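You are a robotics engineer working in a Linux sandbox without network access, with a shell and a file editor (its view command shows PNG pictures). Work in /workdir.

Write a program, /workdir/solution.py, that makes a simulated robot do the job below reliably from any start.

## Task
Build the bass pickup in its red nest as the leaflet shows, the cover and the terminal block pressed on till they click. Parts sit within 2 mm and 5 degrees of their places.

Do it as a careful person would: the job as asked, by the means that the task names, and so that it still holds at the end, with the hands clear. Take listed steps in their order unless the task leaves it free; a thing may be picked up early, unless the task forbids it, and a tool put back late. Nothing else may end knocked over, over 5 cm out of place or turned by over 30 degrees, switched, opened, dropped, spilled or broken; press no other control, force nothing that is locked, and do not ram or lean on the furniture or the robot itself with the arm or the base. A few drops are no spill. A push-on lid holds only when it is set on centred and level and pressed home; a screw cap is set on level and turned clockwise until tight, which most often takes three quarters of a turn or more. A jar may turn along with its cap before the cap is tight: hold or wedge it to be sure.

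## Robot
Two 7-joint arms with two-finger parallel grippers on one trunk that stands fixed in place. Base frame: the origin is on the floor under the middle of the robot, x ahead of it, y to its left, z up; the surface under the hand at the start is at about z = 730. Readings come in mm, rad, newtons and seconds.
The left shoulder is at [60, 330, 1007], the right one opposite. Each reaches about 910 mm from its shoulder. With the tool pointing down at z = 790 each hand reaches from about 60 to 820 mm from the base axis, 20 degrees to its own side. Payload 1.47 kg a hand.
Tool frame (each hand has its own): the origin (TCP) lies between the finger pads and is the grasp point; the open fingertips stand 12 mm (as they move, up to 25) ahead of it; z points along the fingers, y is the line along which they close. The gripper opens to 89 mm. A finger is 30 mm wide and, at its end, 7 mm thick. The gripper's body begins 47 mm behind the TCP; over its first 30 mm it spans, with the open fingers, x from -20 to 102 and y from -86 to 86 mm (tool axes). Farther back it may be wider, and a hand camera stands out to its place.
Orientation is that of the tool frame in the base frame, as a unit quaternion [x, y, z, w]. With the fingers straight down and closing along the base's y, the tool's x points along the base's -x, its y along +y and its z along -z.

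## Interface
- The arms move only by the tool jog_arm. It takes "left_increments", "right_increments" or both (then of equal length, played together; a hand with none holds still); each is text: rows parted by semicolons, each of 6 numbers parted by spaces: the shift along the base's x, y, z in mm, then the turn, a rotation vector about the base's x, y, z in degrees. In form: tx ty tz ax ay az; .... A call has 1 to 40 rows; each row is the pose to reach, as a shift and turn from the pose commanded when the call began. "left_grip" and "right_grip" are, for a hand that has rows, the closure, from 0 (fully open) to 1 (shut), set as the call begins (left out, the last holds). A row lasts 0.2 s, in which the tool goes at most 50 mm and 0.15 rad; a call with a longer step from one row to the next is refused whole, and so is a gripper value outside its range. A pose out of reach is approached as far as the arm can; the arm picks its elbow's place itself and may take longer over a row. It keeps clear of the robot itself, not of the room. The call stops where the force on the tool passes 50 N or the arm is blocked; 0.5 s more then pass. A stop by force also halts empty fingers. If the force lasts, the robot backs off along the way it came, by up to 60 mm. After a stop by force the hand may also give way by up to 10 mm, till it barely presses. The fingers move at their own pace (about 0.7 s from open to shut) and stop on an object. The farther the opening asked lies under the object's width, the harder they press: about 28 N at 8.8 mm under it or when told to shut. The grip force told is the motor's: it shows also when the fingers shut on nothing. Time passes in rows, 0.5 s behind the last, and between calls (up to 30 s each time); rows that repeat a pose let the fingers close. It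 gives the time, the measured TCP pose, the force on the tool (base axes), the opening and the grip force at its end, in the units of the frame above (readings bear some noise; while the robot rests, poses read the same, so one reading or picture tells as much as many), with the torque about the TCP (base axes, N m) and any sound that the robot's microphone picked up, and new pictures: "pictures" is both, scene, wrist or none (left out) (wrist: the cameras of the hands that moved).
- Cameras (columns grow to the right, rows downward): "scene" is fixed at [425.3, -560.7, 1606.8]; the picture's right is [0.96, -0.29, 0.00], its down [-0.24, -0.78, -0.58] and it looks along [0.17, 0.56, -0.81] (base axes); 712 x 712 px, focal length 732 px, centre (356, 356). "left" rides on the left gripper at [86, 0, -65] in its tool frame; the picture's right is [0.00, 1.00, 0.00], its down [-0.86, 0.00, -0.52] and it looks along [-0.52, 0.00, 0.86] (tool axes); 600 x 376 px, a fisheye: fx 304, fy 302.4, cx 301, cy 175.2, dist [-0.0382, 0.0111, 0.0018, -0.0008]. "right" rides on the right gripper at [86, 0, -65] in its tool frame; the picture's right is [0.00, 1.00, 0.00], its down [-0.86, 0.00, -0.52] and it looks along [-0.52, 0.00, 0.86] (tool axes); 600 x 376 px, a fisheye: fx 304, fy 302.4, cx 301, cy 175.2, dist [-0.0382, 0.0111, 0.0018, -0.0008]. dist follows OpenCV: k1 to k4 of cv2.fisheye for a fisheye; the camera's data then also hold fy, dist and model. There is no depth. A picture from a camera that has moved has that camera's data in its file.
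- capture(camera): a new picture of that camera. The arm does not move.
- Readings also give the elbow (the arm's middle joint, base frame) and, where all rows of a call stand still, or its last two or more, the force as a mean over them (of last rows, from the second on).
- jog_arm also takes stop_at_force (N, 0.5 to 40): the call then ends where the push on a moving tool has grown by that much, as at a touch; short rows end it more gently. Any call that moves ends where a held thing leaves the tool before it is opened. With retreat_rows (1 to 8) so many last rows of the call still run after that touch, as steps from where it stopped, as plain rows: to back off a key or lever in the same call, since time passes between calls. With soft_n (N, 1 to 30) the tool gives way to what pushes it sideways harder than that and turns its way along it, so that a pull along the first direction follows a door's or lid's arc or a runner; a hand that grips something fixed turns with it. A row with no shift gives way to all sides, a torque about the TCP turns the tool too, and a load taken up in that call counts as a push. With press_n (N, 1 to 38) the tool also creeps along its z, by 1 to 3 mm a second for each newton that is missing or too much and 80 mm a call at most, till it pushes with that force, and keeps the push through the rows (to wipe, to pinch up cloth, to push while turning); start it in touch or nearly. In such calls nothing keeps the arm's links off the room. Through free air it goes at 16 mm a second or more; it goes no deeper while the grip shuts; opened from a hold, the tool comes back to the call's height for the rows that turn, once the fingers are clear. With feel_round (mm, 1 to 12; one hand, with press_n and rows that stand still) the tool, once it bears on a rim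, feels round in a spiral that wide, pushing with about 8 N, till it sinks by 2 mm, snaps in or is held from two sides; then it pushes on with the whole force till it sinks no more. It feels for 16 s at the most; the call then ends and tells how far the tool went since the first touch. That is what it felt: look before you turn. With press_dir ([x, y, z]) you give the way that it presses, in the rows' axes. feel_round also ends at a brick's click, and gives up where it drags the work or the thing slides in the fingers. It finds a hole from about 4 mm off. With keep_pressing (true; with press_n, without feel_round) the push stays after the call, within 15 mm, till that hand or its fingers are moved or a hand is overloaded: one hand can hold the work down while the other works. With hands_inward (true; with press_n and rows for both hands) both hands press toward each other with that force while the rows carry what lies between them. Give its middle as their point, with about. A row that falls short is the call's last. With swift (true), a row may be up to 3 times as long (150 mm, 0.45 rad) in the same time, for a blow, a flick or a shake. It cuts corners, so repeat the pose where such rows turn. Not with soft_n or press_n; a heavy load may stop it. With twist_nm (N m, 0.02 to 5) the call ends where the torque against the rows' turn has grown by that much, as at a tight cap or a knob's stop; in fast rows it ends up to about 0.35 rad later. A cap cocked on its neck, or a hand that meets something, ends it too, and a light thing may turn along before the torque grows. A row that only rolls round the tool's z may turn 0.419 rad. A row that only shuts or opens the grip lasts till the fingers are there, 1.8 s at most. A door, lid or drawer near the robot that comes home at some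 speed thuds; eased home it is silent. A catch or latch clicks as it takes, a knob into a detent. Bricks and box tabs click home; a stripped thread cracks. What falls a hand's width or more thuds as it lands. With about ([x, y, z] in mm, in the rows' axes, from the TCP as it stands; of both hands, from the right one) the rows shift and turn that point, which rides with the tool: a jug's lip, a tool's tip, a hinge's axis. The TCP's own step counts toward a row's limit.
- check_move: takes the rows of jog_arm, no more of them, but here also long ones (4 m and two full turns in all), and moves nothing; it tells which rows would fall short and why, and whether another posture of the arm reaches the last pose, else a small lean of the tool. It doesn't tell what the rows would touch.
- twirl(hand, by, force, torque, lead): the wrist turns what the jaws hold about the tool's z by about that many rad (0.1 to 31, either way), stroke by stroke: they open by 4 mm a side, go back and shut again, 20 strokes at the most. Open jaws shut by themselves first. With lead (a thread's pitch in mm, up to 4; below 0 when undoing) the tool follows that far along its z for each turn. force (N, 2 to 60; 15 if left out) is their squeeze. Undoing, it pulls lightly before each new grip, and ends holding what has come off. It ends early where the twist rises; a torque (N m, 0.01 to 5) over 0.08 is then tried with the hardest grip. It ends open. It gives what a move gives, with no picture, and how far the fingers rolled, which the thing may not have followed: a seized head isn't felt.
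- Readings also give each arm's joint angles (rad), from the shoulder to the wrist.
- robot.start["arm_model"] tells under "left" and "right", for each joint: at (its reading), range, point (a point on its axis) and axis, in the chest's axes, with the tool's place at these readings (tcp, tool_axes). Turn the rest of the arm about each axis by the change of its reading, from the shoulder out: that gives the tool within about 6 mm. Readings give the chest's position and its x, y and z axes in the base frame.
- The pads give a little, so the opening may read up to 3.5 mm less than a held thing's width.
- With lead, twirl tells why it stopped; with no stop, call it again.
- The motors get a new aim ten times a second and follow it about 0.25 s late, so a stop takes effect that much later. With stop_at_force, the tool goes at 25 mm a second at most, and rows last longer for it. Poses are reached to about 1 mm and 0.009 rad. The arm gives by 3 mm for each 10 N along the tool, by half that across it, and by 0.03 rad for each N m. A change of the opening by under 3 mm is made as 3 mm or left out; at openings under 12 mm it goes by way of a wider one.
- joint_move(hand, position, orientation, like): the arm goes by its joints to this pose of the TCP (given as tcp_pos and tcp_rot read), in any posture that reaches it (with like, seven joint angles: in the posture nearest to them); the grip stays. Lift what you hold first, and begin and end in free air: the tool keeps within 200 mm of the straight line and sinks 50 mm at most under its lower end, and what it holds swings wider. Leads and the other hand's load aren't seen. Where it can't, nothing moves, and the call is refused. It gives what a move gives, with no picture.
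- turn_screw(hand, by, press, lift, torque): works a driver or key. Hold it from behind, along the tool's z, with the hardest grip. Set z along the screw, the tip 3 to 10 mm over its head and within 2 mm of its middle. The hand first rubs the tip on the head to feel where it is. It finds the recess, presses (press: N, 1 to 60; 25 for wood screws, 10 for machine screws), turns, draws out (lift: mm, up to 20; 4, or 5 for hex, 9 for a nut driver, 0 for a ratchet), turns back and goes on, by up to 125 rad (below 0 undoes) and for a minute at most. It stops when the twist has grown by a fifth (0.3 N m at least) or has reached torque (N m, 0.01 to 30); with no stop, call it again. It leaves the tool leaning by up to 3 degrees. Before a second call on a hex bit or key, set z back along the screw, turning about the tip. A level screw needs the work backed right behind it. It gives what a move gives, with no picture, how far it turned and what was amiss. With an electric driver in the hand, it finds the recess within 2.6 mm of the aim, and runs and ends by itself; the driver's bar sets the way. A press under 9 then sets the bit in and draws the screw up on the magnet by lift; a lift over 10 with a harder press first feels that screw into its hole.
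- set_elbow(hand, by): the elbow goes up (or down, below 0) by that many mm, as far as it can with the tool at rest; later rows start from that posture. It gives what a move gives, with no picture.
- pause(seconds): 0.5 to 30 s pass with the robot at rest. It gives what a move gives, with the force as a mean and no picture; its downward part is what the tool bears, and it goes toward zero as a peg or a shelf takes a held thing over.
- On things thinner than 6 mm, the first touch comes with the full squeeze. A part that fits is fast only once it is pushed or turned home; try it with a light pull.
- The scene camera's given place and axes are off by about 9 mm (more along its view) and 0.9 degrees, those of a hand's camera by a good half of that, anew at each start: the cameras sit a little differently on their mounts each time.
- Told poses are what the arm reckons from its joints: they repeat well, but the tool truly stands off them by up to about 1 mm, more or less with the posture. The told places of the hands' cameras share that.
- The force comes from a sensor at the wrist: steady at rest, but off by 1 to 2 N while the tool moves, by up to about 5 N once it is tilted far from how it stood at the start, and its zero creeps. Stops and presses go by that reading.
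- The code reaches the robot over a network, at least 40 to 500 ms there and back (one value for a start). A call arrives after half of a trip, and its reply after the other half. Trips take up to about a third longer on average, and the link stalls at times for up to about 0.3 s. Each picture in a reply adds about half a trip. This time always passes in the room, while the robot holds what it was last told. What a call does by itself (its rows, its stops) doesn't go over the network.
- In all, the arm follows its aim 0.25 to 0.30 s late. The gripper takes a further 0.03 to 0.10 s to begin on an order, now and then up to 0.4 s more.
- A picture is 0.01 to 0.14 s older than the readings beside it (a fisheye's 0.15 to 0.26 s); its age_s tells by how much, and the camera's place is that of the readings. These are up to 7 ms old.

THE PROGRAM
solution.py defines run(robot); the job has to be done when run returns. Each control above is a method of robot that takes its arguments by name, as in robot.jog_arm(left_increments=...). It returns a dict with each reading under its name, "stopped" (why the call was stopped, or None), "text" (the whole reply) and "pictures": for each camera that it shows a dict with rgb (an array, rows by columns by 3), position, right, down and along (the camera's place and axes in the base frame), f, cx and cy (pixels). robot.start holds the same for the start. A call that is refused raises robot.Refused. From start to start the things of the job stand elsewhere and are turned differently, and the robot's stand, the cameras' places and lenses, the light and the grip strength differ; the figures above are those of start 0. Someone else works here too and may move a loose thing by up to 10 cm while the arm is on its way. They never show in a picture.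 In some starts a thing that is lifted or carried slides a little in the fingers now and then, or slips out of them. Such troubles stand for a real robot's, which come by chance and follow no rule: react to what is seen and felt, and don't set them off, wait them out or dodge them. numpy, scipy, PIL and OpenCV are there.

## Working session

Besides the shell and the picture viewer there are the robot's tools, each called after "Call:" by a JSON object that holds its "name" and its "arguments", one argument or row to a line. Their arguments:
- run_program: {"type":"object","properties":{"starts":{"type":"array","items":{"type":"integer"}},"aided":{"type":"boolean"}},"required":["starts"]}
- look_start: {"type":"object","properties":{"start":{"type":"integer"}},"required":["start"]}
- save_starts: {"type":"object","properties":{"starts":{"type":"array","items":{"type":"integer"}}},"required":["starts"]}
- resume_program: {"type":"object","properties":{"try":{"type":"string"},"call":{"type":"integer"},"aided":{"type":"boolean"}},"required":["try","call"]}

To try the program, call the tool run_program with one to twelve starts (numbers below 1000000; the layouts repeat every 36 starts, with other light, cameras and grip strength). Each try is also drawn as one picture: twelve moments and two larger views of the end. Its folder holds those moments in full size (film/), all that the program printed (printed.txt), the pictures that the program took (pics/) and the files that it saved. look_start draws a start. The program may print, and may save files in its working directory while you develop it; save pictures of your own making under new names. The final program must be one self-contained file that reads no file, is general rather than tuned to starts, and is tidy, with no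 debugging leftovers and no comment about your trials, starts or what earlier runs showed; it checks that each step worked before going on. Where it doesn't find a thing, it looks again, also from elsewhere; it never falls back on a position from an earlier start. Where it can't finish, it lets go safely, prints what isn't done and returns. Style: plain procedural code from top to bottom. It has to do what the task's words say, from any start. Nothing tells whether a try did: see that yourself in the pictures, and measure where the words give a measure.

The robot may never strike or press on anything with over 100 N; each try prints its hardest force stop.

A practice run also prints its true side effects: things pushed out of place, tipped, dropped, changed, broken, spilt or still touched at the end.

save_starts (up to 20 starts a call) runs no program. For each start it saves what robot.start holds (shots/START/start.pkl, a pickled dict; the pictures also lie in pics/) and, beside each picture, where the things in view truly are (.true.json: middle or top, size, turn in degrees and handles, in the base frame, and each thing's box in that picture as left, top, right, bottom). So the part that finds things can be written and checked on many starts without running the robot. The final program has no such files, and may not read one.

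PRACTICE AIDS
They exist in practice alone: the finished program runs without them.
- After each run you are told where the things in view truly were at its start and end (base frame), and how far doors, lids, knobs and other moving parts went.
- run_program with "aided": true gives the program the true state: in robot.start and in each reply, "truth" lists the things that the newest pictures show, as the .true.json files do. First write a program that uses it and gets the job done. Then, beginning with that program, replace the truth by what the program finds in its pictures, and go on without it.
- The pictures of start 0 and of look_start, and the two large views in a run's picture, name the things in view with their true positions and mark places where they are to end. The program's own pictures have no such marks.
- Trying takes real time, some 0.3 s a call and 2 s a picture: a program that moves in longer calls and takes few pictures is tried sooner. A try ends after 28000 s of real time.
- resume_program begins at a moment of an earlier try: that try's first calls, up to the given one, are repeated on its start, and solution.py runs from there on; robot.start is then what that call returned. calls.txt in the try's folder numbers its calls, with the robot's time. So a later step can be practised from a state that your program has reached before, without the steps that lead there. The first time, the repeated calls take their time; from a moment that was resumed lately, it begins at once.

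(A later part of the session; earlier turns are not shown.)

```bash
cd /workdir && sed -n 300,600p src/d_vision.py
```

```text
def map_bench(views):
    """Find the mat, its bare places and the leaflet that stands on it."""
    level = bench["nest"][2, 3] - NEST_HEIGHT
    grid = level_grid(WORK, level, 2.0)
    share, seen = plan_view(views, "mat", grid)
    mat = grid[patches(ndimage.binary_opening(share > 0.5, iterations=2), 1)[0]]
    bench["mat"] = rectangle_box(mat, level - MAT_HEIGHT, level, 4)
    bench["floors"] = [box(650, 0, level - 200, level - MAT_HEIGHT, 1400, 2400), rectangle_box(mat, level - MAT_HEIGHT, level, 11)]
    bench["bare"] = np.float32(2 * ndimage.distance_transform_edt(share > 0.6))
    bench["leaflet"], bench["racks"] = [], []
    behind = (share < 0.5) & (seen > 0.02) & (grid[..., 0] > bench["nest"][0, 3] + 70) & on_mat(grid)
    for sheet in patches(cv2.morphologyEx(behind.astype(np.uint8), cv2.MORPH_OPEN, np.ones((45, 45))), 1)[:1]:
        foot = grid[sheet][grid[sheet][:, 0] < grid[sheet][:, 0].min() + 25]
        bench["leaflet"].append((shift(foot[:, 0].min() - 2, (foot[:, 1].max() + foot[:, 1].min()) / 2, level)
                                 @ turn(Y, 30) @ shift(60, 0, 170), np.array([60, np.ptp(foot[:, 1]) / 2 + 4, 170])))


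def map_racks(views):
    """Find the low wooden racks and rests on the mat."""
    level = bench["nest"][2, 3] - NEST_HEIGHT
    grid = level_grid(WORK, level + REST_HEIGHT, 2.0)
    share, _ = plan_view(views, "wood", grid, known_boxes(1.5))
    wood = ndimage.binary_closing((share > 0.45) & on_mat(grid, 25), iterations=2)
    bench["racks"] = [rectangle_box(grid[patch], level, level + REST_HEIGHT, 4) for patch in patches(wood, 8)]


# ---------------------------------------------------------------- finding the parts

def known_boxes(grow, but=None, with_nest=True):
    """Boxes for the leaflet, the nest and the larger parts, except the part at that pose."""
    boxes = bench["leaflet"] + (assembly() if with_nest else [])
    for kind in loose.keys() - {"pole"}:
        boxes += [solid for pose in loose[kind] if pose is not but for solid in moved(pose, SOLIDS[kind])]
    return moved(frame(), boxes, grow)


def around(pose, reach):
    x, y = pose[:2, 3]
    return x - reach, min(x + reach, WORK[1]), y - reach, y + reach


def floors_for(kind, but, on_nest):
    """What a part may lie on: its height, a test for places over it, and the boxes that hide the part there."""
    long, nest = SIZE[kind][0] > 70, bench["nest"]
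    mat, known = nest[2, 3] - NEST_HEIGHT, known_boxes(2.5, but)
    floors = [(mat, lambda grid: on_mat(grid, -60 if long else -5), known)]
    if kind in ("spacer", "magnet"):
        floors.append((mat + REST_HEIGHT, on_mat, known))
    else:
        floors.append((mat - MAT_HEIGHT, lambda grid: ~on_mat(grid, -40 if long else 1), known))
    if on_nest:
        alike = [name for name in fitted if COLOUR_OF[kind_of(name)] == COLOUR_OF[kind]]
        known = [solid for name in alike for solid in moved(pose_in_nest(name), SOLIDS[kind_of(name)], 1.0)]
        known += known_boxes(2.5, but, False)
        tops = {0} | {round((inverse(nest) @ pose_in_nest(name))[2, 3] + SIZE[kind_of(name)][2] / 2) for name in fitted}
        floors += [(nest[2, 3] + top, lambda grid: (np.abs(carry(inverse(nest), grid))[..., :2] < (95, 50)).all(-1), known)
                   for top in tops]
    return floors


def candidates(views, kind, region, count, but=None, on_nest=False):
    """Rough poses, with their scores and the best first, at which the views may show a part."""
    length, width, height = SIZE[kind]
    ways = {"pole": [(0, (9, 9), 22), (90, (22, 7), 7)], "block": [(90, (15, 22), 12)]}.get(
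        kind, [(0, (length, width), height)])
    found, kept = [], []
    for (floor, over, known), (roll, footprint, top) in product(floors_for(kind, but, on_nest), ways):
        grid = level_grid(region, floor + top, 2.5 if length > 70 else 1.5)
        allowed = over(grid)
        for score, pose in match(views, COLOUR_OF[kind], footprint, grid, count, known, allowed) if allowed.any() else ():
            found.append((score, pose @ shift(z=half_height(kind, turn(Y, roll)) - top) @ turn(Y, roll)))
    for score, pose in sorted(found, key=lambda item: -item[0]):
        if all(np.linalg.norm((pose - other)[:2, 3]) > (20 if roll_of(pose) else 13) for _, other in kept):
            kept.append((score, pose))
    return kept[:count]


def upright_spread(pose, sideways, up, tip, spin):
    """Spreads for a fit, in the axes of a part that may lie rolled. The tip may differ between its x and y."""
    about_x, about_y = np.broadcast_to(tip, 2)
    if roll_of(pose) % 180:
        return [up, sideways, sideways, spin, about_y, about_x]
    return [sideways, sideways, up, about_x, about_y, spin]


def slid_to(view, pose, level):
    """The pose at another height that a view shows at the same place."""
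    way = pose[:3, 3] - camera(view)[:3, 3]
    return frame(way * (level - pose[2, 3]) / way[2]) @ pose


def laid_flat(view, kind, pose):
    """The pose that a view shows at the same place, lying flat on the table, the mat or a rest, whichever is nearest."""
    flat = frame(pose[:3, 3]) @ turn(Z, heading(pose[:3, 1]) - 90) @ turn(Y, roll_of(pose))
    levels = bench["nest"][2, 3] - NEST_HEIGHT + half_height(kind, flat) + np.array([-MAT_HEIGHT, 0, REST_HEIGHT])
    return slid_to(view, flat, levels[np.abs(levels - pose[2, 3]).argmin()])


def face_marks(view, pose, side):
    """How grey (screws) and how dark (socket) the middle of the block's upper (1) or lower (-1) face looks."""
    ys = np.arange(-8, 8.1, 0.5)
    strips = np.array([[(x, y, 7.5 * side) for y in ys] for x in (0, -4.6, 4.6)])
    pixels = to_pixels(view, carry(inverse(camera(view)) @ pose, strips))
    redness, light = sample(chroma(view["rgb"])[..., 0], pixels), sample(view["light"][..., 0], pixels)
    grey = np.median(redness[1:]) - np.percentile(redness[0], 25)
    dark = 1 - np.median(light[0]) / np.median(light[1:])
    return grey, dark


def refine_block(views, rough, outlined, edged):
    """Tell a standing block from a lying one by its upper face, and a lying one's screws from its socket."""
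    view, (x, y, _) = views[0], rough[:3, 3]
    floors = {float(floor_under(np.array([x + dx, y + dy, 0]))) for dx in (-12, 12) for dy in (-12, 12)}
    fits = {}
    for roll in (0, 90):
        ways = [slid_to(view, frame(rough[:3, 3]) @ turn(Z, heading(rough[:3, 1]) + spin) @ turn(Y, roll),
                        floor + half_height("block", turn(Y, roll))) for floor in floors for spin in (0, 45, 90, 135)]
        fits[roll] = max((edged(way, outlined(way, 0.5, 0), 0.7, 0.3) for way in ways), key=lambda result: result[1])
    grey, dark = face_marks(view, fits[0][0], 1)
    if fits[0][1] > 0.7 * fits[90][1] and (grey > 0.2 or dark > 0.5):
        return fits[0][0] @ turn(Y, 0 if grey > 0.2 and dark < 0.75 else 180), fits[0][1]
    pose, share = fits[90]
    toward = unit(camera(view)[:3, 3] - pose[:3, 3]) @ pose[:3, 2]
    screws = face_marks(view, pose, np.sign(toward))[0] > 0.08 if abs(toward) > 0.42 else None
    backward = pose[:3, 2] @ rough[:3, 2] < 0 if screws is None else screws != (toward > 0)
    return (pose @ turn(X, 180) if backward else pose), share


def refine(views, kind, rough, but=None, fallen=False):
    """The pose of a loose part from a rough one, and the share of its edges that the views bear out.

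    A small part keeps about its height and its slope, unless it may have fallen."""
    hiders = [solid for solid in known_boxes(0, but) if np.linalg.norm(solid[0][:3, 3] - rough[:3, 3]) < 170]
    views = sorted(views, key=lambda view: np.linalg.norm(camera(view)[:3, 3] - rough[:3, 3]))
    views = [view for view in views if in_picture(view, carry(inverse(camera(view)), rough[:3, 3]))][:3] or views[:1]
    scale = 300 / np.linalg.norm(camera(views[0])[:3, 3] - rough[:3, 3])
    disc = kind == "pole" and not roll_of(rough)

    def outlined(pose, up, tip):
        reaches = [max(reach * scale, 2.5) for reach in (7, 5, 3, 2, 1)[0 if SIZE[kind][0] > 70 else 1:]]
        return fit(views, OUTLINES["disc" if disc else kind], pose, upright_spread(pose, 5, up, tip, 0 if disc else 15),
                   reaches, COLOUR_OF[kind], hiders)[0]

    def edged(pose, start, up, tip):
        return fit(views, OUTLINES["disc"] if disc else EDGES[kind], pose,
                   upright_spread(pose, 4, up, tip, 0 if disc else 15), (max(1.2 * scale, 3), 3, 2, 1.5, 1.5),
                   None, hiders, start)

    if kind == "block":
        return refine_block(views, rough, outlined, edged)
    if SIZE[kind][0] < 70:
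        up, tip = (5, 0 if kind == "pole" else (0, 8)) if fallen else (0, 0)
        pose, share = edged(rough, outlined(rough, up, tip), up, tip)
        if not fallen:
            return pose, share
    else:
        level, free = outlined(rough, 0, 0), outlined(rough, 6, 5)
        half = free @ nudge(np.r_[0, 0, 0, turn_between(frame(), inverse(free) @ level) / 2])
        flips = [frame(), turn(Z, 180)] if kind == "baseplate" else [frame()]
        starts = (level, free, half, outlined(slid_to(views[0], level, level[2, 3] + 10), 6, 5))
        pose, _ = max((edged(rough @ flip, start @ flip, 6, 8) for start in starts for flip in flips),
                      key=lambda result: result[1])
        pose, share = edged(pose, None, 6, 8)
    flat, flat_share = edged(laid_flat(views[0], kind, pose), None, 0, 0)
    return (flat if flat_share > 0.77 * share and abs(flat[2, 3] - pose[2, 3]) < 3.5 else pose), share


def colour_share(view, kind, pose):
    """How much of a part's upper face shows its colour."""
    rest = pose @ turn(Y, -roll_of(pose))
    length, width, height = np.abs(turn(Y, roll_of(pose))[:3, :3]) @ SIZE[kind]
    spots = np.stack(np.meshgrid(*[np.linspace(-0.3, 0.3, 7) * side for side in (length, width)], [height / 2]), -1)
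    points = carry(inverse(camera(view)) @ rest, spots.reshape(-1, 3))
    return float(np.mean(sample(colour_map(view, COLOUR_OF[kind]), to_pixels(view, points)) * in_picture(view, points)))


def judge(views, kind, rough, but=None, fallen=False):
    """How well views bear out a part near a rough pose (about 1 if they do), and its refined pose."""
    pose, share = refine(views, kind, rough, but, fallen)
    return share * min(max(colour_share(view, kind, pose) for view in views) / 0.4, 1) / USUAL_SHARE[kind], pose


def is_new(kind, pose, but=None):
    """Whether a pose is apart from those of the loose parts of its kind that are known already."""
    return all(np.linalg.norm((pose - other)[:2, 3]) > (15 if roll_of(pose) or roll_of(other) else 9)
               for other in loose[kind] if other is not but)


def examine(view, kind, guess):
    """The pose of a part that is thought to lie at a guess, from one close view; None if it doesn't show."""
    results = [judge([view], kind, guess, guess)]
    if results[0][0] < 0.85:
        results += [judge([view], kind, pose, guess)
                    for score, pose in candidates([view], kind, around(guess, 130), 3 if kind == "pole" else 1, guess)
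                    if score > 0.3 and is_new(kind, pose, guess)]
    merit, pose = max(results, key=lambda result: result[0])
    return pose if merit > 0.55 else None


def map_poles(views, region, least):
    """Add the poles that the views show in a region to the list of loose ones."""
    poles = loose.setdefault("pole", [])
    wanted = sum(kind_of(name) == "pole" for name in SEATS if name not in fitted)
    for score, pose in candidates(views, "pole", region, wanted) if wanted else ():
        if score > least and all(np.linalg.norm((pose - other)[:2, 3]) > (20 if roll_of(pose) or roll_of(other) else 13)
                                 for other in poles):
            poles.append(pose)


def map_parts(views):
    """Find all the parts that are not in yet, the most telling ones first."""
    loose.clear()
    for kind in ("baseplate", "block", "cream", "cover", "magnet", "spacer", "black"):
        wanted = sum(kind_of(name) == kind for name in SEATS if name not in fitted)
        found = [pose for score, pose in candidates(views, kind, WORK, wanted) if score > 0.25] if wanted else []
        loose[kind] = [refine(views, kind, pose)[0] for pose in found]
    map_racks(views)
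    map_poles(views, WORK, 0.45)


# ---------------------------------------------------------------- the held part and its seat

def sight_assembly(view, hiders):
    """What a view adds to the known place of the nest and all in it, as a frame to put in front of their poses."""
    pieces = [EDGES["nest"]]
    for name in fitted:
        if kind_of(name) != "pole":
            pose, model = inverse(bench["nest"]) @ pose_in_nest(name), EDGES[kind_of(name)].copy()
            model[:, :3] = carry(pose, model[:, :3])
            model[:, 3:12] = (model[:, 3:12].reshape(-1, 3) @ pose[:3, :3].T).reshape(-1, 9)
            pieces.append(model)
    nest, share = fit([view], np.vstack(pieces), bench["nest"], [2, 2, 2, 0.4, 0.4, 0.6], (7, 5, 3, 2, 1.5),
                      hiders=hiders + moved(frame(), assembly(), -0.4))
    return nest @ inverse(bench["nest"]), share


def sight_seat(view, name, hiders):
    """A part's seat as a view shows it, measured on the part that guides it."""
    mend, _ = sight_assembly(view, hiders)
    if name == "baseplate":
        return mend @ seat_of(name)
    guide = "baseplate" if kind_of(name) != "pole" else "cream bobbin" if SEATS[name][1, 3] > 0 else "black bobbin"
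    pose, _ = fit([view], EDGES[kind_of(guide)], mend @ pose_in_nest(guide), [0.3, 0.3, 0.2, 0.05, 0.05, 0.2], (2, 1.5, 1.5),
                  hiders=hiders + moved(mend, assembly(), -0.4))
    return pose @ (SEATS[name] if guide == "baseplate" else inverse(SEATS[guide]) @ SEATS[name])


def sight_held(view, kind, grasped):
    """A held part's pose in the tool's frame, and the share of its edges met. It may have slid since it was grasped."""
    spread = {"pole": [2, 0.4, 0.5, 0.2, 0.5, 0], "block": [1, 0.4, 0.7, 0.2, 0.5, 1]}.get(
        kind, [2, 0.4, 1.5, 0.7, 1.5, 1] if SIZE[kind][0] > 70 else [1, 0.4, 1, 1, 0.5, 1])
    pads = shift(z=fingertip(view["width"]) - 3)

    def slid(x, z, angle):
        prior = view_tool(view) @ pads @ shift(x, 0, z) @ turn(Y, angle) @ inverse(pads) @ grasped
        pose, share = fit([view], EDGES[kind], prior, spread, (6, 4, 3, 2, 1.5, 1.5))
        return inverse(view_tool(view)) @ pose, share

    pose, share = slid(0, 0, 0)
    if SIZE[kind][0] > 70 and share < 0.75 * USUAL_SHARE[kind]:
        steps = product(range(-12, 13, 4), (0, 4), (-8, 0, 8))
        far, far_share = max((slid(*step) for step in steps), key=lambda result: result[1])
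        if far_share > share + 0.3 * USUAL_SHARE[kind]:
            return far, far_share
    return pose, share


def sight_fitted(view, name):
    """Where a part that has been let go stands, in its seat's frame, and the share of its edges met."""
    kind = kind_of(name)
    seat = sight_seat(view, name, moved(seat_of(name), SOLIDS[kind], 1.0))
    hiders = moved(seat @ inverse(seat_of(name)), assembly(), -0.4)
    model, spread = (OUTLINES["disc"], [0.3, 0.3, 5, 0, 0, 0]) if kind == "pole" else (EDGES[kind], [0.7, 0.7, 4, 1, 3, 1])
    pose, share = max((fit([view], model, seat, spread, (4, 3, 2, 1.5, 1.5), None, hiders, raised(seat, height))
                       for height in np.arange(0, ENTRY[kind] + 1, 2.0)), key=lambda result: result[1])
    return inverse(seat) @ pose, share * min(colour_share(view, kind, pose) / 0.4, 1)
```

```bash
cd /workdir && cat src/e_planning.py
```

```text
# ---------------------------------------------------------------- planning a move

# How far the fingertips may reach down a part's side, the deepest first.
DEPTHS = {"baseplate": (4.2,), "spacer": (2.8, 4.5), "magnet": (2.8, 4.5), "cream": (10, 7, 4.5),
          "black": (10, 7, 4.5), "pole": (8.2, 12, 16), "cover": (14, 9), "block": (10.5, 8.5, 6.5),
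          "pair of pins": (11,)}
SEAT_TILTS = (0, 7, 14, 20, 26, 33, -7, -14)
TILTS = SEAT_TILTS + (40, 46, -20, -27)
FLIP_TILTS = (48, 52, 56, -22, -26, -30, -34)


def may_fall_short(kind):
    """How far short of their depth the floor may stop the fingertips."""
    return 2.4 if kind == "baseplate" else 0.8


def snug_opening(width):
    return max(width + 4.5, 12.5)


def grasps(kind, roll, tilts, crosswise=False):
    """The ways to hold a part that lies with this roll: costs, tool frames in the part's frame, and its width.

    A positive tilt leans the hand so that its camera rises."""
    rest = turn(Y, -roll) @ turn(Z, 90 * crosswise)
    length, width, height = np.abs(rest[:3, :3].T) @ SIZE[kind]
    face = np.stack(np.meshgrid(np.arange(0.5 - length / 2, length / 2), [0],
                                np.arange(0.25 - height / 2, height / 2, 0.5)), -1).reshape(-1, 3)
    if kind == "pole":
        face = face[np.abs(face[:, 2 if roll else 0]) < 1.3]
    offsets = np.arange(-16, 17, 8) if length > 30 else np.arange(-8, 9, 4) if length < 10 else np.arange(-14, 15, 2)
    found = []
    for tilt in tilts:
        slope = abs(np.sin(np.radians(tilt)))
        for depth in (d for d in DEPTHS[kind] if d < height):
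            anchor = min(15, 0.4 * depth / max(slope, 1e-3))
            for offset in offsets:
                hold = (shift(offset, 0, height / 2 - depth + anchor * slope) @ turn(Y, tilt) @ DOWN
                        @ shift(np.sign(tilt) * (15 - anchor), 0, -fingertip(width)))
                on_pad = carry(inverse(hold), face)
                on_pad = (np.abs(on_pad[:, 0]) < 15) & (on_pad[:, 2] < fingertip(width))
                if on_pad.sum() >= 16:
                    cost = (60 / on_pad.sum() + abs(face[on_pad, 0].mean()) / 6 + abs(offset) / 20
                            + (tilt / 12) ** 2 * (1 if tilt > 0 else 2))
                    found += [(cost, rest @ hold), (cost, rest @ turn(Z, 180) @ hold)]
    return np.array([cost for cost, _ in found]), np.array([hold for _, hold in found]), width


def take_cost(hand, takes):
    """Strain, turning from where the hand is, and a penalty near grasps that have failed."""
    def angle_from(other):
        return np.degrees(np.arccos(np.clip((np.sum(takes[..., :3, :3] * other[:3, :3], (-1, -2)) - 1) / 2, -1, 1)))

    cost = np.maximum(strain(hand, takes), strain(hand, raised(takes, 40)))
    cost = cost + angle_from(tool(hand)) / 200 + (0 if hand == session.get("hand") else 0.6)
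    for failed in session["failed"]:
        near = np.linalg.norm(takes[..., :3, 3] - failed[:3, 3], axis=-1) + angle_from(failed)
        cost = cost + 6 * np.exp(-near / 8)
    return cost


def best_move(kind, pose, ways, goals, goal_costs, slide, skew=0):
    """The cheapest way for one hand to take a part and let it go at most `slide` above one of the goals.

    With a skew, the jaws come down at that angle to the part and turn it as they shut."""
    costs, holds, width = ways
    rest, squared = obstacles(but=pose), pose @ turn(Z, skew)
    best = {"cost": np.inf}
    if not len(goals) or (skew and lift_needed(raised(squared, 2)[None], SOLIDS[kind], rest[2:])[0] > 0):
        return best
    wide = width / np.cos(np.radians(skew)) + 36 * abs(np.tan(np.radians(skew))) + 10
    openings = (min(wide, FULL_OPEN),) * 2 if skew else (wide, snug_opening(width))
    spins = spins_of(kind)[:12] if kind == "pole" and not roll_of(pose) else np.array([frame()])
    takes = (squared @ spins)[None] @ holds[:, None]
    take_costs = np.array([take_cost(hand, takes) for hand in HANDS]) + costs[:, None] + abs(skew) / 5
    bounds = take_costs.min(2)
    for h, g in zip(*np.unravel_index(np.argsort(bounds, axis=None), bounds.shape)):
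        if bounds[h, g] + goal_costs.min() >= best["cost"]:
            break
        puts = goals @ holds[g]
        put_costs = goal_costs + np.maximum(strain(HANDS[h], puts), strain(HANDS[h], raised(puts, 25)))
        if bounds[h, g] + put_costs.min() >= best["cost"]:
            continue
        lifts = np.array([lift_needed(takes[g], hand_boxes(width, opening), rest[2:]) for opening in openings])
        short = np.maximum(lift_needed(takes[g], hand_boxes(width, width + 2), bench["floors"]) + 0.4, 0)
        options = np.where((lifts < -0.4) & (short <= may_fall_short(kind)),
                           take_costs[h, g] + 2 * short + [[0], [2]], np.inf)
        o, s = np.unravel_index(options.argmin(), options.shape)
        keep = np.flatnonzero(options[o, s] + put_costs < best["cost"])
        if not len(keep):
            continue
        drops = np.maximum(lift_needed(puts[keep], hand_boxes(width, snug_opening(width)), rest) + 0.4, 0)
        totals = np.where(drops <= slide, options[o, s] + put_costs[keep] + drops * 2 / (slide + 1), np.inf)
        k = totals.argmin()
        if totals[k] < best["cost"]:
            best = {"cost": totals[k], "hand": HANDS[h], "take": takes[g, s], "grasp": holds[g], "width": width,
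                    "opening": openings[o], "goal": goals[keep[k]], "drop": drops[k], "seat": False}
    return best


def seat_of(name):
    return (bench["nest"] if name == "baseplate" else pose_in_nest("baseplate")) @ SEATS[name]


def free_spots(name, pose, roll):
    """Poses on the bare mat, with their costs, from which the next move of a part with this roll is easy."""
    kind = kind_of(name)
    level = bench["nest"][2, 3] - NEST_HEIGHT
    rest = obstacles(but=pose)
    points = level_grid((420, 720, -320, 321), level + 4, 10.0).reshape(-1, 3)
    room = np.minimum(gap_to(points, rest[2:]), bare_around(points))
    awkward = np.maximum(45 - room, 0) / 10 + np.hypot(points[:, 0] - 520, points[:, 1] / 2) / 80
    chosen = []
    for k in np.argsort(np.where(room > 20, awkward, np.inf))[:np.sum(room > 20)]:
        if len(chosen) < 40 and all(np.linalg.norm(points[k] - points[j]) > 28 for j in chosen):
            chosen.append(k)
    rolled = turn(Y, roll)
    goals = np.array([shift(*points[k, :2], level + half_height(kind, rolled)) @ turn(Z, yaw) @ rolled
                      for k in chosen for yaw in range(0, 360, 30)]).reshape(-1, 4, 4)
    seat = seat_of(name)
    hands = HANDS if roll else [min(HANDS, key=lambda hand: np.linalg.norm(to_shoulder(hand, seat @ DOWN)))]
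    hold_costs, holds, width = grasps(kind, roll, (52,) if roll else (0,))
    onward = np.full(len(goals), np.inf)
    for hold in [hold for hold in holds[np.argsort(hold_costs)] if (turn(Y, max(roll - 90, 0)) @ hold)[2, 2] < 0][:2]:
        clear = lift_needed(goals @ hold, hand_boxes(width, width + 14), rest) < 0
        onward = np.minimum(onward, np.where(clear, np.min([strain(hand, goals @ hold) for hand in hands], 0), np.inf))
    corners = corners_of(kind) @ goals[:, :3, :3].transpose(0, 2, 1) + goals[:, None, :3, 3]
    free = (bare_around(corners).min(1) > 2) & (lift_needed(goals, moved(frame(), SOLIDS[kind][:1], 5), rest[2:]) < 0)
    costs = np.repeat(awkward[chosen], 12) + onward + np.where(free, 0, np.inf)
    return goals[np.isfinite(costs)], costs[np.isfinite(costs)]


def plan(name, pose):
    """The next move for a part: to its seat if a hand can do that well, else to a better pose on the mat."""
    kind, roll = kind_of(name), roll_of(pose)
    if roll:
        goals, costs = free_spots(name, pose, roll - 90)
        short = goals @ turn(Y, 12 if kind == "block" else 7)
        short[:, 2, 3] += 1.0
        onward = best_move(kind, pose, grasps(kind, roll, FLIP_TILTS), np.concatenate([goals, short]),
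                           np.r_[costs, costs + 2], 3.0 if kind == "block" else 1.5)
        if np.isfinite(onward["cost"]):
            return onward
    else:
        seats = seat_of(name) @ spins_of(kind)
        onward = best_move(kind, pose, grasps(kind, 0, SEAT_TILTS), seats, np.zeros(len(seats)), SLIDE[kind])
        onward["seat"] = True
        if onward["cost"] < 10:
            return onward
    usual, (goals, costs) = grasps(kind, roll, TILTS), free_spots(name, pose, roll)
    moves = [best_move(kind, pose, usual, goals, costs + 3, 1.0), onward]
    if min(move["cost"] for move in moves) > 15:
        if kind == "block":
            moves.append(best_move(kind, pose, grasps(kind, roll, TILTS, True), goals, costs + 3, 1.0))
        elif kind == "baseplate":
            hold_costs, holds, width = grasps("pair of pins", 0, TILTS)
            moves += [best_move(kind, pose, (hold_costs, shift(MIDDLE + end, 0, 10) @ holds, width), goals, costs + 3, 1.0)
                      for end in (PIN, -PIN)]
        elif SIZE[kind][0] > 4 * SIZE[kind][1]:
            moves += [best_move(kind, pose, usual, goals, costs + 3, 1.0, skew) for skew in (-15, 15, -30, 30, -45, 45)]
    move = min(moves, key=lambda move: move["cost"])
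    return move if np.isfinite(move["cost"]) else None


def plan_drag(kind, pose):
    """A hand, a frame for its shut fingertips on a part, and a level shift that brings the part into the clear."""
    rest = obstacles(but=pose)[2:]
    _, holds, width = grasps(kind, roll_of(pose), (0,))
    ways = []
    for angle, length in product(range(0, 360, 20), (20, 35, 50, 80)):
        way = length * turn(Z, angle)[:3, 0]
        path = np.array([frame(way * part) @ pose for part in (0.25, 0.5, 0.75, 1)])
        bumps = lift_needed(path, moved(frame(), SOLIDS[kind][:1], -1), rest)
        cramped = lift_needed(path[-1] @ holds[:1], hand_boxes(width, min(width + 40, FULL_OPEN)), rest)
        falls = on_mat(pose[:3, 3]) and not on_mat(path[-1][:3, 3], 25)
        ways.append((np.maximum(np.r_[bumps, cramped], 0).sum() + 20 * falls + length / 15 + way[0] / 40, way))
    way = min(ways, key=lambda choice: choice[0])[1]
    rested = pose @ turn(Y, -roll_of(pose))
    top = (np.abs(turn(Y, roll_of(pose))[:3, :3]) @ SIZE[kind])[2] / 2
    spots = [carry(rested, (part * SIZE[kind][0], 0, top)) for part in (0, -0.15, 0.15)]
    presses = [(3 * k + tilt / 5, frame(spot) @ turn(Z, yaw) @ turn(Y, tilt) @ DOWN @ shift(15 * np.sign(tilt), 0, -fingertip(0)))
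               for k, spot in enumerate(spots) for tilt in (0, 12, 24, 36) for yaw in range(0, 360, 15)]
    costs, presses = map(np.array, zip(*presses))
    blocked = np.maximum(lift_needed(presses, hand_boxes(0, 0), rest + moved(pose, SOLIDS[kind][1:], 1.0)),
                         lift_needed(frame(way) @ presses, hand_boxes(0, 0), rest))
    costs = np.array([take_cost(hand, presses) + strain(hand, frame(way) @ presses) + costs + 10 * np.maximum(blocked, 0)
                      for hand in HANDS])
    h, p = np.unravel_index(costs.argmin(), costs.shape)
    return (HANDS[h], presses[p], way) if np.isfinite(costs[h, p]) else None
```

```bash
cd /workdir && cat src/f_work.py
```

```text
# ---------------------------------------------------------------- looking about

def look_at(point, distance, sights=(Z,), hands=HANDS, yaw=None):
    """A view of a point, or None if no camera can be brought to it."""
    hand, pose = viewpoint(hands, np.asarray(point, float), distance, sights, yaw)
    return travel(hand, pose, FULL_OPEN, look=True)["view"] if hand else None


def survey_bench():
    """Look over the whole bench, calibrate both hand cameras on the nest, and find the parts."""
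    views = []
    for x, height in ((620, 1045), (560, 1090)):
        views += [travel(hand, survey_pose(hand, x, y, height), FULL_OPEN, look=True)["view"]
                  for hand, ys in (("left", (270, 130, -10)), ("right", (-290, -140, 10))) for y in ys]
        for hand in HANDS:
            arms[hand]["tint"] = mat_tint([view for view in views if view["hand"] == hand])
        rough = rough_nest(views)
        if rough is not None:
            break
    else:
        return False
    bench["nest"] = rough
    map_bench(views)
    nests = {}
    for hand in HANDS:
        views += filter(None, [look_at(rough[:3, 3], 200, hands=[hand], yaw=yaw) for yaw in (160 * SIDE[hand], 0)])
        nests[hand] = calibrate(hand, [view for view in views if view["hand"] == hand], rough)
    bench["nest"] = frame(np.mean([nest[:3, 3] for nest, _ in nests.values()], 0),
                          max(nests.values(), key=lambda result: result[1])[0][:3, :3])
    for hand in HANDS:
        arms[hand]["offset"] = bench["nest"][:3, 3] - nests[hand][0][:3, 3]
    map_bench(views)
    map_parts(views)
    return True


def search_bench():
    """Find the loose parts anew, from lower down and from other places than at first."""
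    places = [(x, y * side, TABLE) for side in (1, -1) for x, y in ((520, 0), (520, 200), (560, 400), (780, 330), (740, 110))]
    map_parts([view for view in (look_at(place, 250) for place in places) if view])


def search_near(kind, place):
    """Look from two sides for a part that has fallen or been moved near a place. Returns whether it was found."""
    point = (*place[:2], TABLE + MAT_HEIGHT)
    views = [view for view in (look_at(point, 215, [Z + s * 0.4 * Y]) for s in (1, -1)) if view]
    found = candidates(views, kind, around(frame(place), 170), 9 if kind == "pole" else 3, on_nest=True) if views else []
    results = [judge(views, kind, pose, fallen=True) for score, pose in found if score > 0.3 and is_new(kind, pose)]
    merit, pose = max(results, key=lambda result: result[0], default=(0, None))
    if merit > 0.45:
        loose[kind].insert(0, pose)
    return merit > 0.45


def forget(kind, pose):
    loose[kind] = [other for other in loose[kind] if other is not pose]


def update(view, kind, pose):
    """Bring a loose part up to date with a view. Returns its new pose, or None if it had to be sought."""
    seen = examine(view, kind, pose) if view else None
    forget(kind, pose)
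    if seen is None or np.linalg.norm((seen - pose)[:3, 3]) > 12:
        if not search_near(kind, (pose if seen is None else seen)[:3, 3]) and seen is not None:
            loose[kind].insert(0, seen)
        return None
    loose[kind].insert(0, seen)
    map_poles([view], around(seen, 90), 0.72)
    return seen


def lookout(move):
    """A pose short of a grasp from which the hand's camera sees the part, or None."""
    tilt = np.degrees(np.arcsin(move["take"][2, 0]))
    for part in (1, 0.5, 0):
        pose = move["take"] @ shift(z=20) @ turn(Y, part * (np.clip(tilt, 0, 35) - tilt)) @ shift(z=-65)
        if strain(move["hand"], pose) < np.inf and lift_needed(pose[None], hand_boxes(12, look_opening(move)), obstacles())[0] < -5:
            return pose
    return None


def look_opening(move):
    return min(move["opening"] + 35, FULL_OPEN)


def reach_for(name):
    """Bring a hand over a loose part. Returns the pose and the move that a fresh look bears out.

    The pose is None if no such part is found, the move if no hand can grasp it."""
    kind = kind_of(name)
    for look in range(6):
        if not loose[kind]:
            break
        planned = ((pose, plan(name, pose)) for pose in loose[kind])
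        pose, move = next((pair for pair in planned if pair[1]), (loose[kind][0], None))
        if kind == "block" and roll_of(pose) % 180:
            pose = update(look_at(pose[:3, 3], 135, [Z + s * 0.85 * pose[:3, 2] for s in (1, -1)]), kind, pose)
            if pose is None:
                continue
            move = plan(name, pose)
        stand = lookout(move) if move else None
        view = (look_at(pose[:3, 3], 165) if stand is None
                else travel(move["hand"], stand, look_opening(move), look=True)["view"])
        seen = update(view, kind, pose)
        if seen is not None and np.linalg.norm((seen - pose)[:3, 3]) < 4:
            fresh = plan(name, seen)
            if (look > 1 or stand is None or fresh["hand"] == view["hand"]) if fresh else move is None:
                return seen, fresh
    return None, None


# ---------------------------------------------------------------- handling

def lower(hand, goal, force, slow=4.0, up=Z):
    """Go down to a goal, slowly at the end, and stop at a touch."""
    start, near = aim(hand), raised(goal, slow, up)
    if (start - near)[:3, 3] @ up > 1:
        frames = between(start, near, 5) + between(near, goal, 1.2)
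    else:
        frames = between(start, goal, 1.2)
    return jog(hand, frames + [goal], stop_at_force=force)


def rise(hand, height, opening=None, look=False):
    """Go straight up, gently at first."""
    steps = [step for step in (1.5, 4, 9, 18, 32) if step < height] + [height]
    return jog(hand, [raised(aim(hand), step) for step in steps], opening, look)


def set_opening(hand, opening):
    return jog(hand, [aim(hand)], opening)


def is_held(move):
    return -4.5 < arms[move["hand"]]["width"] - move["width"] < 3


def take(kind, pose, move):
    """Grasp a part and lift it. Returns its pose in the tool's frame, or None if it isn't held."""
    hand, goal, up = move["hand"], move["take"], (pose @ turn(Y, -roll_of(pose)))[:3, 2]
    travel(hand, raised(goal, 22, up), move["opening"])
    set_opening(hand, move["opening"])
    touched = lower(hand, goal, 3, up=up)["stopped"]
    if np.linalg.norm((tool(hand) - goal)[:3, 3]) < 2 + may_fall_short(kind):
        if touched:
            rise(hand, max(fingertip(move["width"]) - fingertip(move["opening"]) - 0.8, 0.3))
        set_opening(hand, 0)
        if is_held(move):
            held = inverse(tool(hand)) @ goal @ inverse(move["grasp"])
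            held[1, 3] = 0
            forget(kind, pose)
            rise(hand, 18)
            return held
        set_opening(hand, move["opening"])
    session["failed"].append(goal)
    rise(hand, 32)
    return None


def drag(kind, pose):
    """Slide a part that can't be grasped into the clear, with the fingertips on its top. Returns where it may be now."""
    planned = plan_drag(kind, pose)
    if planned is None:
        return pose[:3, 3]
    hand, press, way = planned
    travel(hand, raised(press, 25), 0)
    lower(hand, raised(press, -4), 2, 12)
    jog(hand, between(aim(hand), frame(way) @ aim(hand), 2.1), press_n=4, press_dir=[0, 0, -1])
    rise(hand, 32)
    session["failed"].append(press)
    return pose[:3, 3] + way


def bring(kind, move, held, goal, height):
    """Carry a held part to that height over a goal. Returns a view there, or None if the part was lost."""
    reply = travel(move["hand"], raised(goal @ inverse(held), height), load=moved(held, SOLIDS[kind], 2), look=True)
    return reply["view"] if is_held(move) else None


def let_go(move, opening):
    set_opening(move["hand"], opening)
    rise(move["hand"], 20)


def set_down(kind, move, held, goal):
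    """Stand a held part on the bench for another grasp. Returns whether it got there."""
    hand = move["hand"]
    view = bring(kind, move, held, goal, 22)
    if view is None:
        return False
    held, _ = sight_held(view, kind, held)
    jog(hand, between(aim(hand), raised(goal @ inverse(held), 12), 10))
    lower(hand, raised(goal @ inverse(held), -4), 2.5, 8)
    pose, roll = tool(hand) @ held, roll_of(goal)
    let_go(move, move["width"] + 12)
    rise(hand, 25)
    level = goal[2, 3] - half_height(kind, goal) + half_height(kind, turn(Y, roll))
    loose[kind].insert(0, shift(*pose[:2, 3], level) @ turn(Z, heading(pose[:3, 1]) - 90) @ turn(Y, roll))
    return True


def line_up(name, move, grasped, view):
    """Bring a held part exactly over its seat, just clear of what guides it.

    Returns the tool frame that would seat it, or None if it was lost."""
    kind, hand = kind_of(name), move["hand"]
    for look in range(4):
        held, _ = sight_held(view, kind, grasped)
        part = view_tool(view) @ held
        seats = sight_seat(view, name, moved(part, SOLIDS[kind], 0.7)) @ spins_of(kind)
        seat = max(seats, key=lambda pose: np.sum(pose[:3, :3] * part[:3, :3]))
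        errors = carry(part, corners_of(kind)) - carry(raised(seat, ENTRY[kind] + 3), corners_of(kind))
        done = look == 3 or np.linalg.norm(errors, axis=1).max() < 2
        over = raised(seat @ inverse(held), ENTRY[kind] + 3)
        view = jog(hand, between(aim(hand), over, 4), look=not done)["view"]
        if not is_held(move):
            return None
        if done:
            return seat @ inverse(held)


def feel_in(name, move, goal):
    """Lower a part that is lined up, and feel for its seat if it meets a rim. Returns whether it went in."""
    kind, hand = kind_of(name), move["hand"]
    clicks = session["clicks"]

    def is_in():
        error = (tool(hand) - goal)[:3, 3]
        deep = error[2] < move["drop"] + SURELY_IN.get(kind, 1.2) and np.hypot(*error[:2]) < 4.5
        return (deep and is_held(move)) or session["clicks"] > clicks

    lower(hand, raised(goal, move["drop"] - 1.5), 3, ENTRY[kind] + 6)
    for width in (3, 5):
        if not is_held(move) or (is_in() and (kind in SURELY_IN or width > 3)):
            break
        jog(hand, [aim(hand)] * 2, press_n=FEEL_FORCE.get(kind, 4), feel_round=width, press_dir=[0, 0, -1])
    return is_in()


def insert(name, move, held, origin):
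    """Put a held part in its seat, or else back where it came from. Returns "in", "back" or "lost"."""
    kind, hand = kind_of(name), move["hand"]
    view = bring(kind, move, held, move["goal"], ENTRY[kind] + 10)
    for _ in range(2):
        goal = line_up(name, move, held, view) if view else None
        if goal is None:
            return "lost"
        if feel_in(name, move, goal):
            let_go(move, snug_opening(move["width"]))
            return "in"
        if not is_held(move):
            return "lost"
        view = rise(hand, goal[2, 3] + ENTRY[kind] + 6 - aim(hand)[2, 3], look=True)["view"]
    return "back" if set_down(kind, move, held, origin) else "lost"


def press_home(name):
    """Press on a part with the fingertips till it clicks. Returns whether it did."""
    kind, clicks = kind_of(name), session["clicks"]
    opening, spins = (37, (0, 180)) if kind == "cover" else (0, (90, 270))
    top = seat_of(name) @ shift(z=SIZE[kind][2] / 2)
    poses = np.array([top @ turn(Z, spin) @ turn(Y, tilt) @ DOWN @ shift(15 * np.sign(tilt), 0, -fingertip(opening))
                      for tilt in (0, 10, 20) for spin in spins])
    blocked = lift_needed(raised(poses, 1), hand_boxes(opening, opening), obstacles()) > 0
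    costs = np.array([take_cost(hand, poses) + 50 * blocked + np.repeat([0, 3, 6], 2) for hand in HANDS])
    h, p = np.unravel_index(costs.argmin(), costs.shape)
    hand, goal = HANDS[h], poses[p]
    view = travel(hand, raised(goal, 18), opening, look=True)["view"]
    goal = sight_seat(view, name, moved(seat_of(name), SOLIDS[kind], 1.0)) @ inverse(seat_of(name)) @ goal
    jog(hand, between(aim(hand), raised(goal, 12), 4))
    lower(hand, raised(goal, -1), 3, 8)
    for force in (22, 37):
        if session["clicks"] == clicks:
            jog(hand, [aim(hand)] * 8, press_n=force, press_dir=[0, 0, -1])
    rise(hand, 20)
    return session["clicks"] > clicks


def is_seated(kind, offset, share):
    """Whether a sighting shows a part in its seat. One that should have clicked gets less room."""
    errors = carry(offset, corners_of(kind)) - corners_of(kind)
    return (share > 0.5 * USUAL_SHARE[kind] and np.abs(errors[:, :2]).max() < 1.8
            and errors[:, 2].max() < (1.2 if kind in CLICKING else 2.0 + 0.01 * SIZE[kind][0]))


def check(name):
    """Look at a part that has been let go. Note it as fitted if it sits in its seat, else as loose."""
    kind, seat = kind_of(name), seat_of(name)
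    view = rise(session["hand"], 18, FULL_OPEN, look=True)["view"]
    sightings = [sight_fitted(view, name)]
    if not is_seated(kind, *sightings[0]):
        other_side = 2 * Z - unit((camera(view) - seat)[:3, 3] * (1, 1, 0))
        view = look_at(seat[:3, 3], 135, [other_side], [session["hand"]])
        sightings += [sight_fitted(view, name)] if view else []
    if is_seated(kind, *sightings[-1]):
        offset = sightings[-1][0]
        fitted[name] = (SEATS[name] @ shift(*np.clip(offset[:2, 3], -0.8, 0.8))
                        @ turn(Z, np.clip(heading(offset[:3, 0]), -1, 1)))
        return True
    offset, share = max(sightings, key=lambda sighting: sighting[1])
    if share > 0.6 * USUAL_SHARE[kind]:
        loose[kind].insert(0, seat @ offset)
    else:
        search_near(kind, seat[:3, 3])
    return False


def install(name):
    """Fit one part. Returns whether it is in."""
    kind, searches, misses = kind_of(name), 0, 0
    for _ in range(10):
        pose, move = reach_for(name)
        if pose is None:
            searches += 1
            if searches > 2:
                return False
            if not search_near(kind, bench["nest"][:3, 3]):
                search_bench()
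            continue
        if move is None or misses == 2:
            place, misses = drag(kind, pose), 0
            forget(kind, pose)
            search_near(kind, place)
            continue
        held, clicks = take(kind, pose, move), session["clicks"]
        if held is None:
            misses += 1
            forget(kind, pose)
            search_near(kind, pose[:3, 3])
            continue
        if move["seat"]:
            outcome = insert(name, move, held, pose)
        else:
            outcome = "back" if set_down(kind, move, held, move["goal"]) else "lost"
        if outcome == "lost":
            place = tool(move["hand"])[:3, 3]
            set_opening(move["hand"], snug_opening(move["width"]))
            search_near(kind, place)
        elif outcome == "in":
            if kind in CLICKING and (session["clicks"] > clicks or press_home(name)):
                fitted[name] = SEATS[name]
                return True
            if check(name):
                return True
    return False


def stand_clear(hand):
    """Put down whatever a hand still holds, and take the hand away from the work."""
    if arms[hand]["squeeze"] > 8 and arms[hand]["width"] > 2:
        lower(hand, raised(aim(hand), TABLE - aim(hand)[2, 3]), 3)
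        set_opening(hand, arms[hand]["width"] + 8)
        rise(hand, 32)
    park(hand)


def run(robot):
    try:
        get_ready(robot)
        if survey_bench():
            for name in SEATS:
                if not install(name):
                    break
    except (robot.Refused, RuntimeError) as trouble:
        print("Had to stop:", trouble)
    if "hand" in session:
        stand_clear(session["hand"])
    missing = [name for name in SEATS if name not in fitted]
    print("Not done: " + ", ".join(missing) if missing else "The pickup is built.")
```

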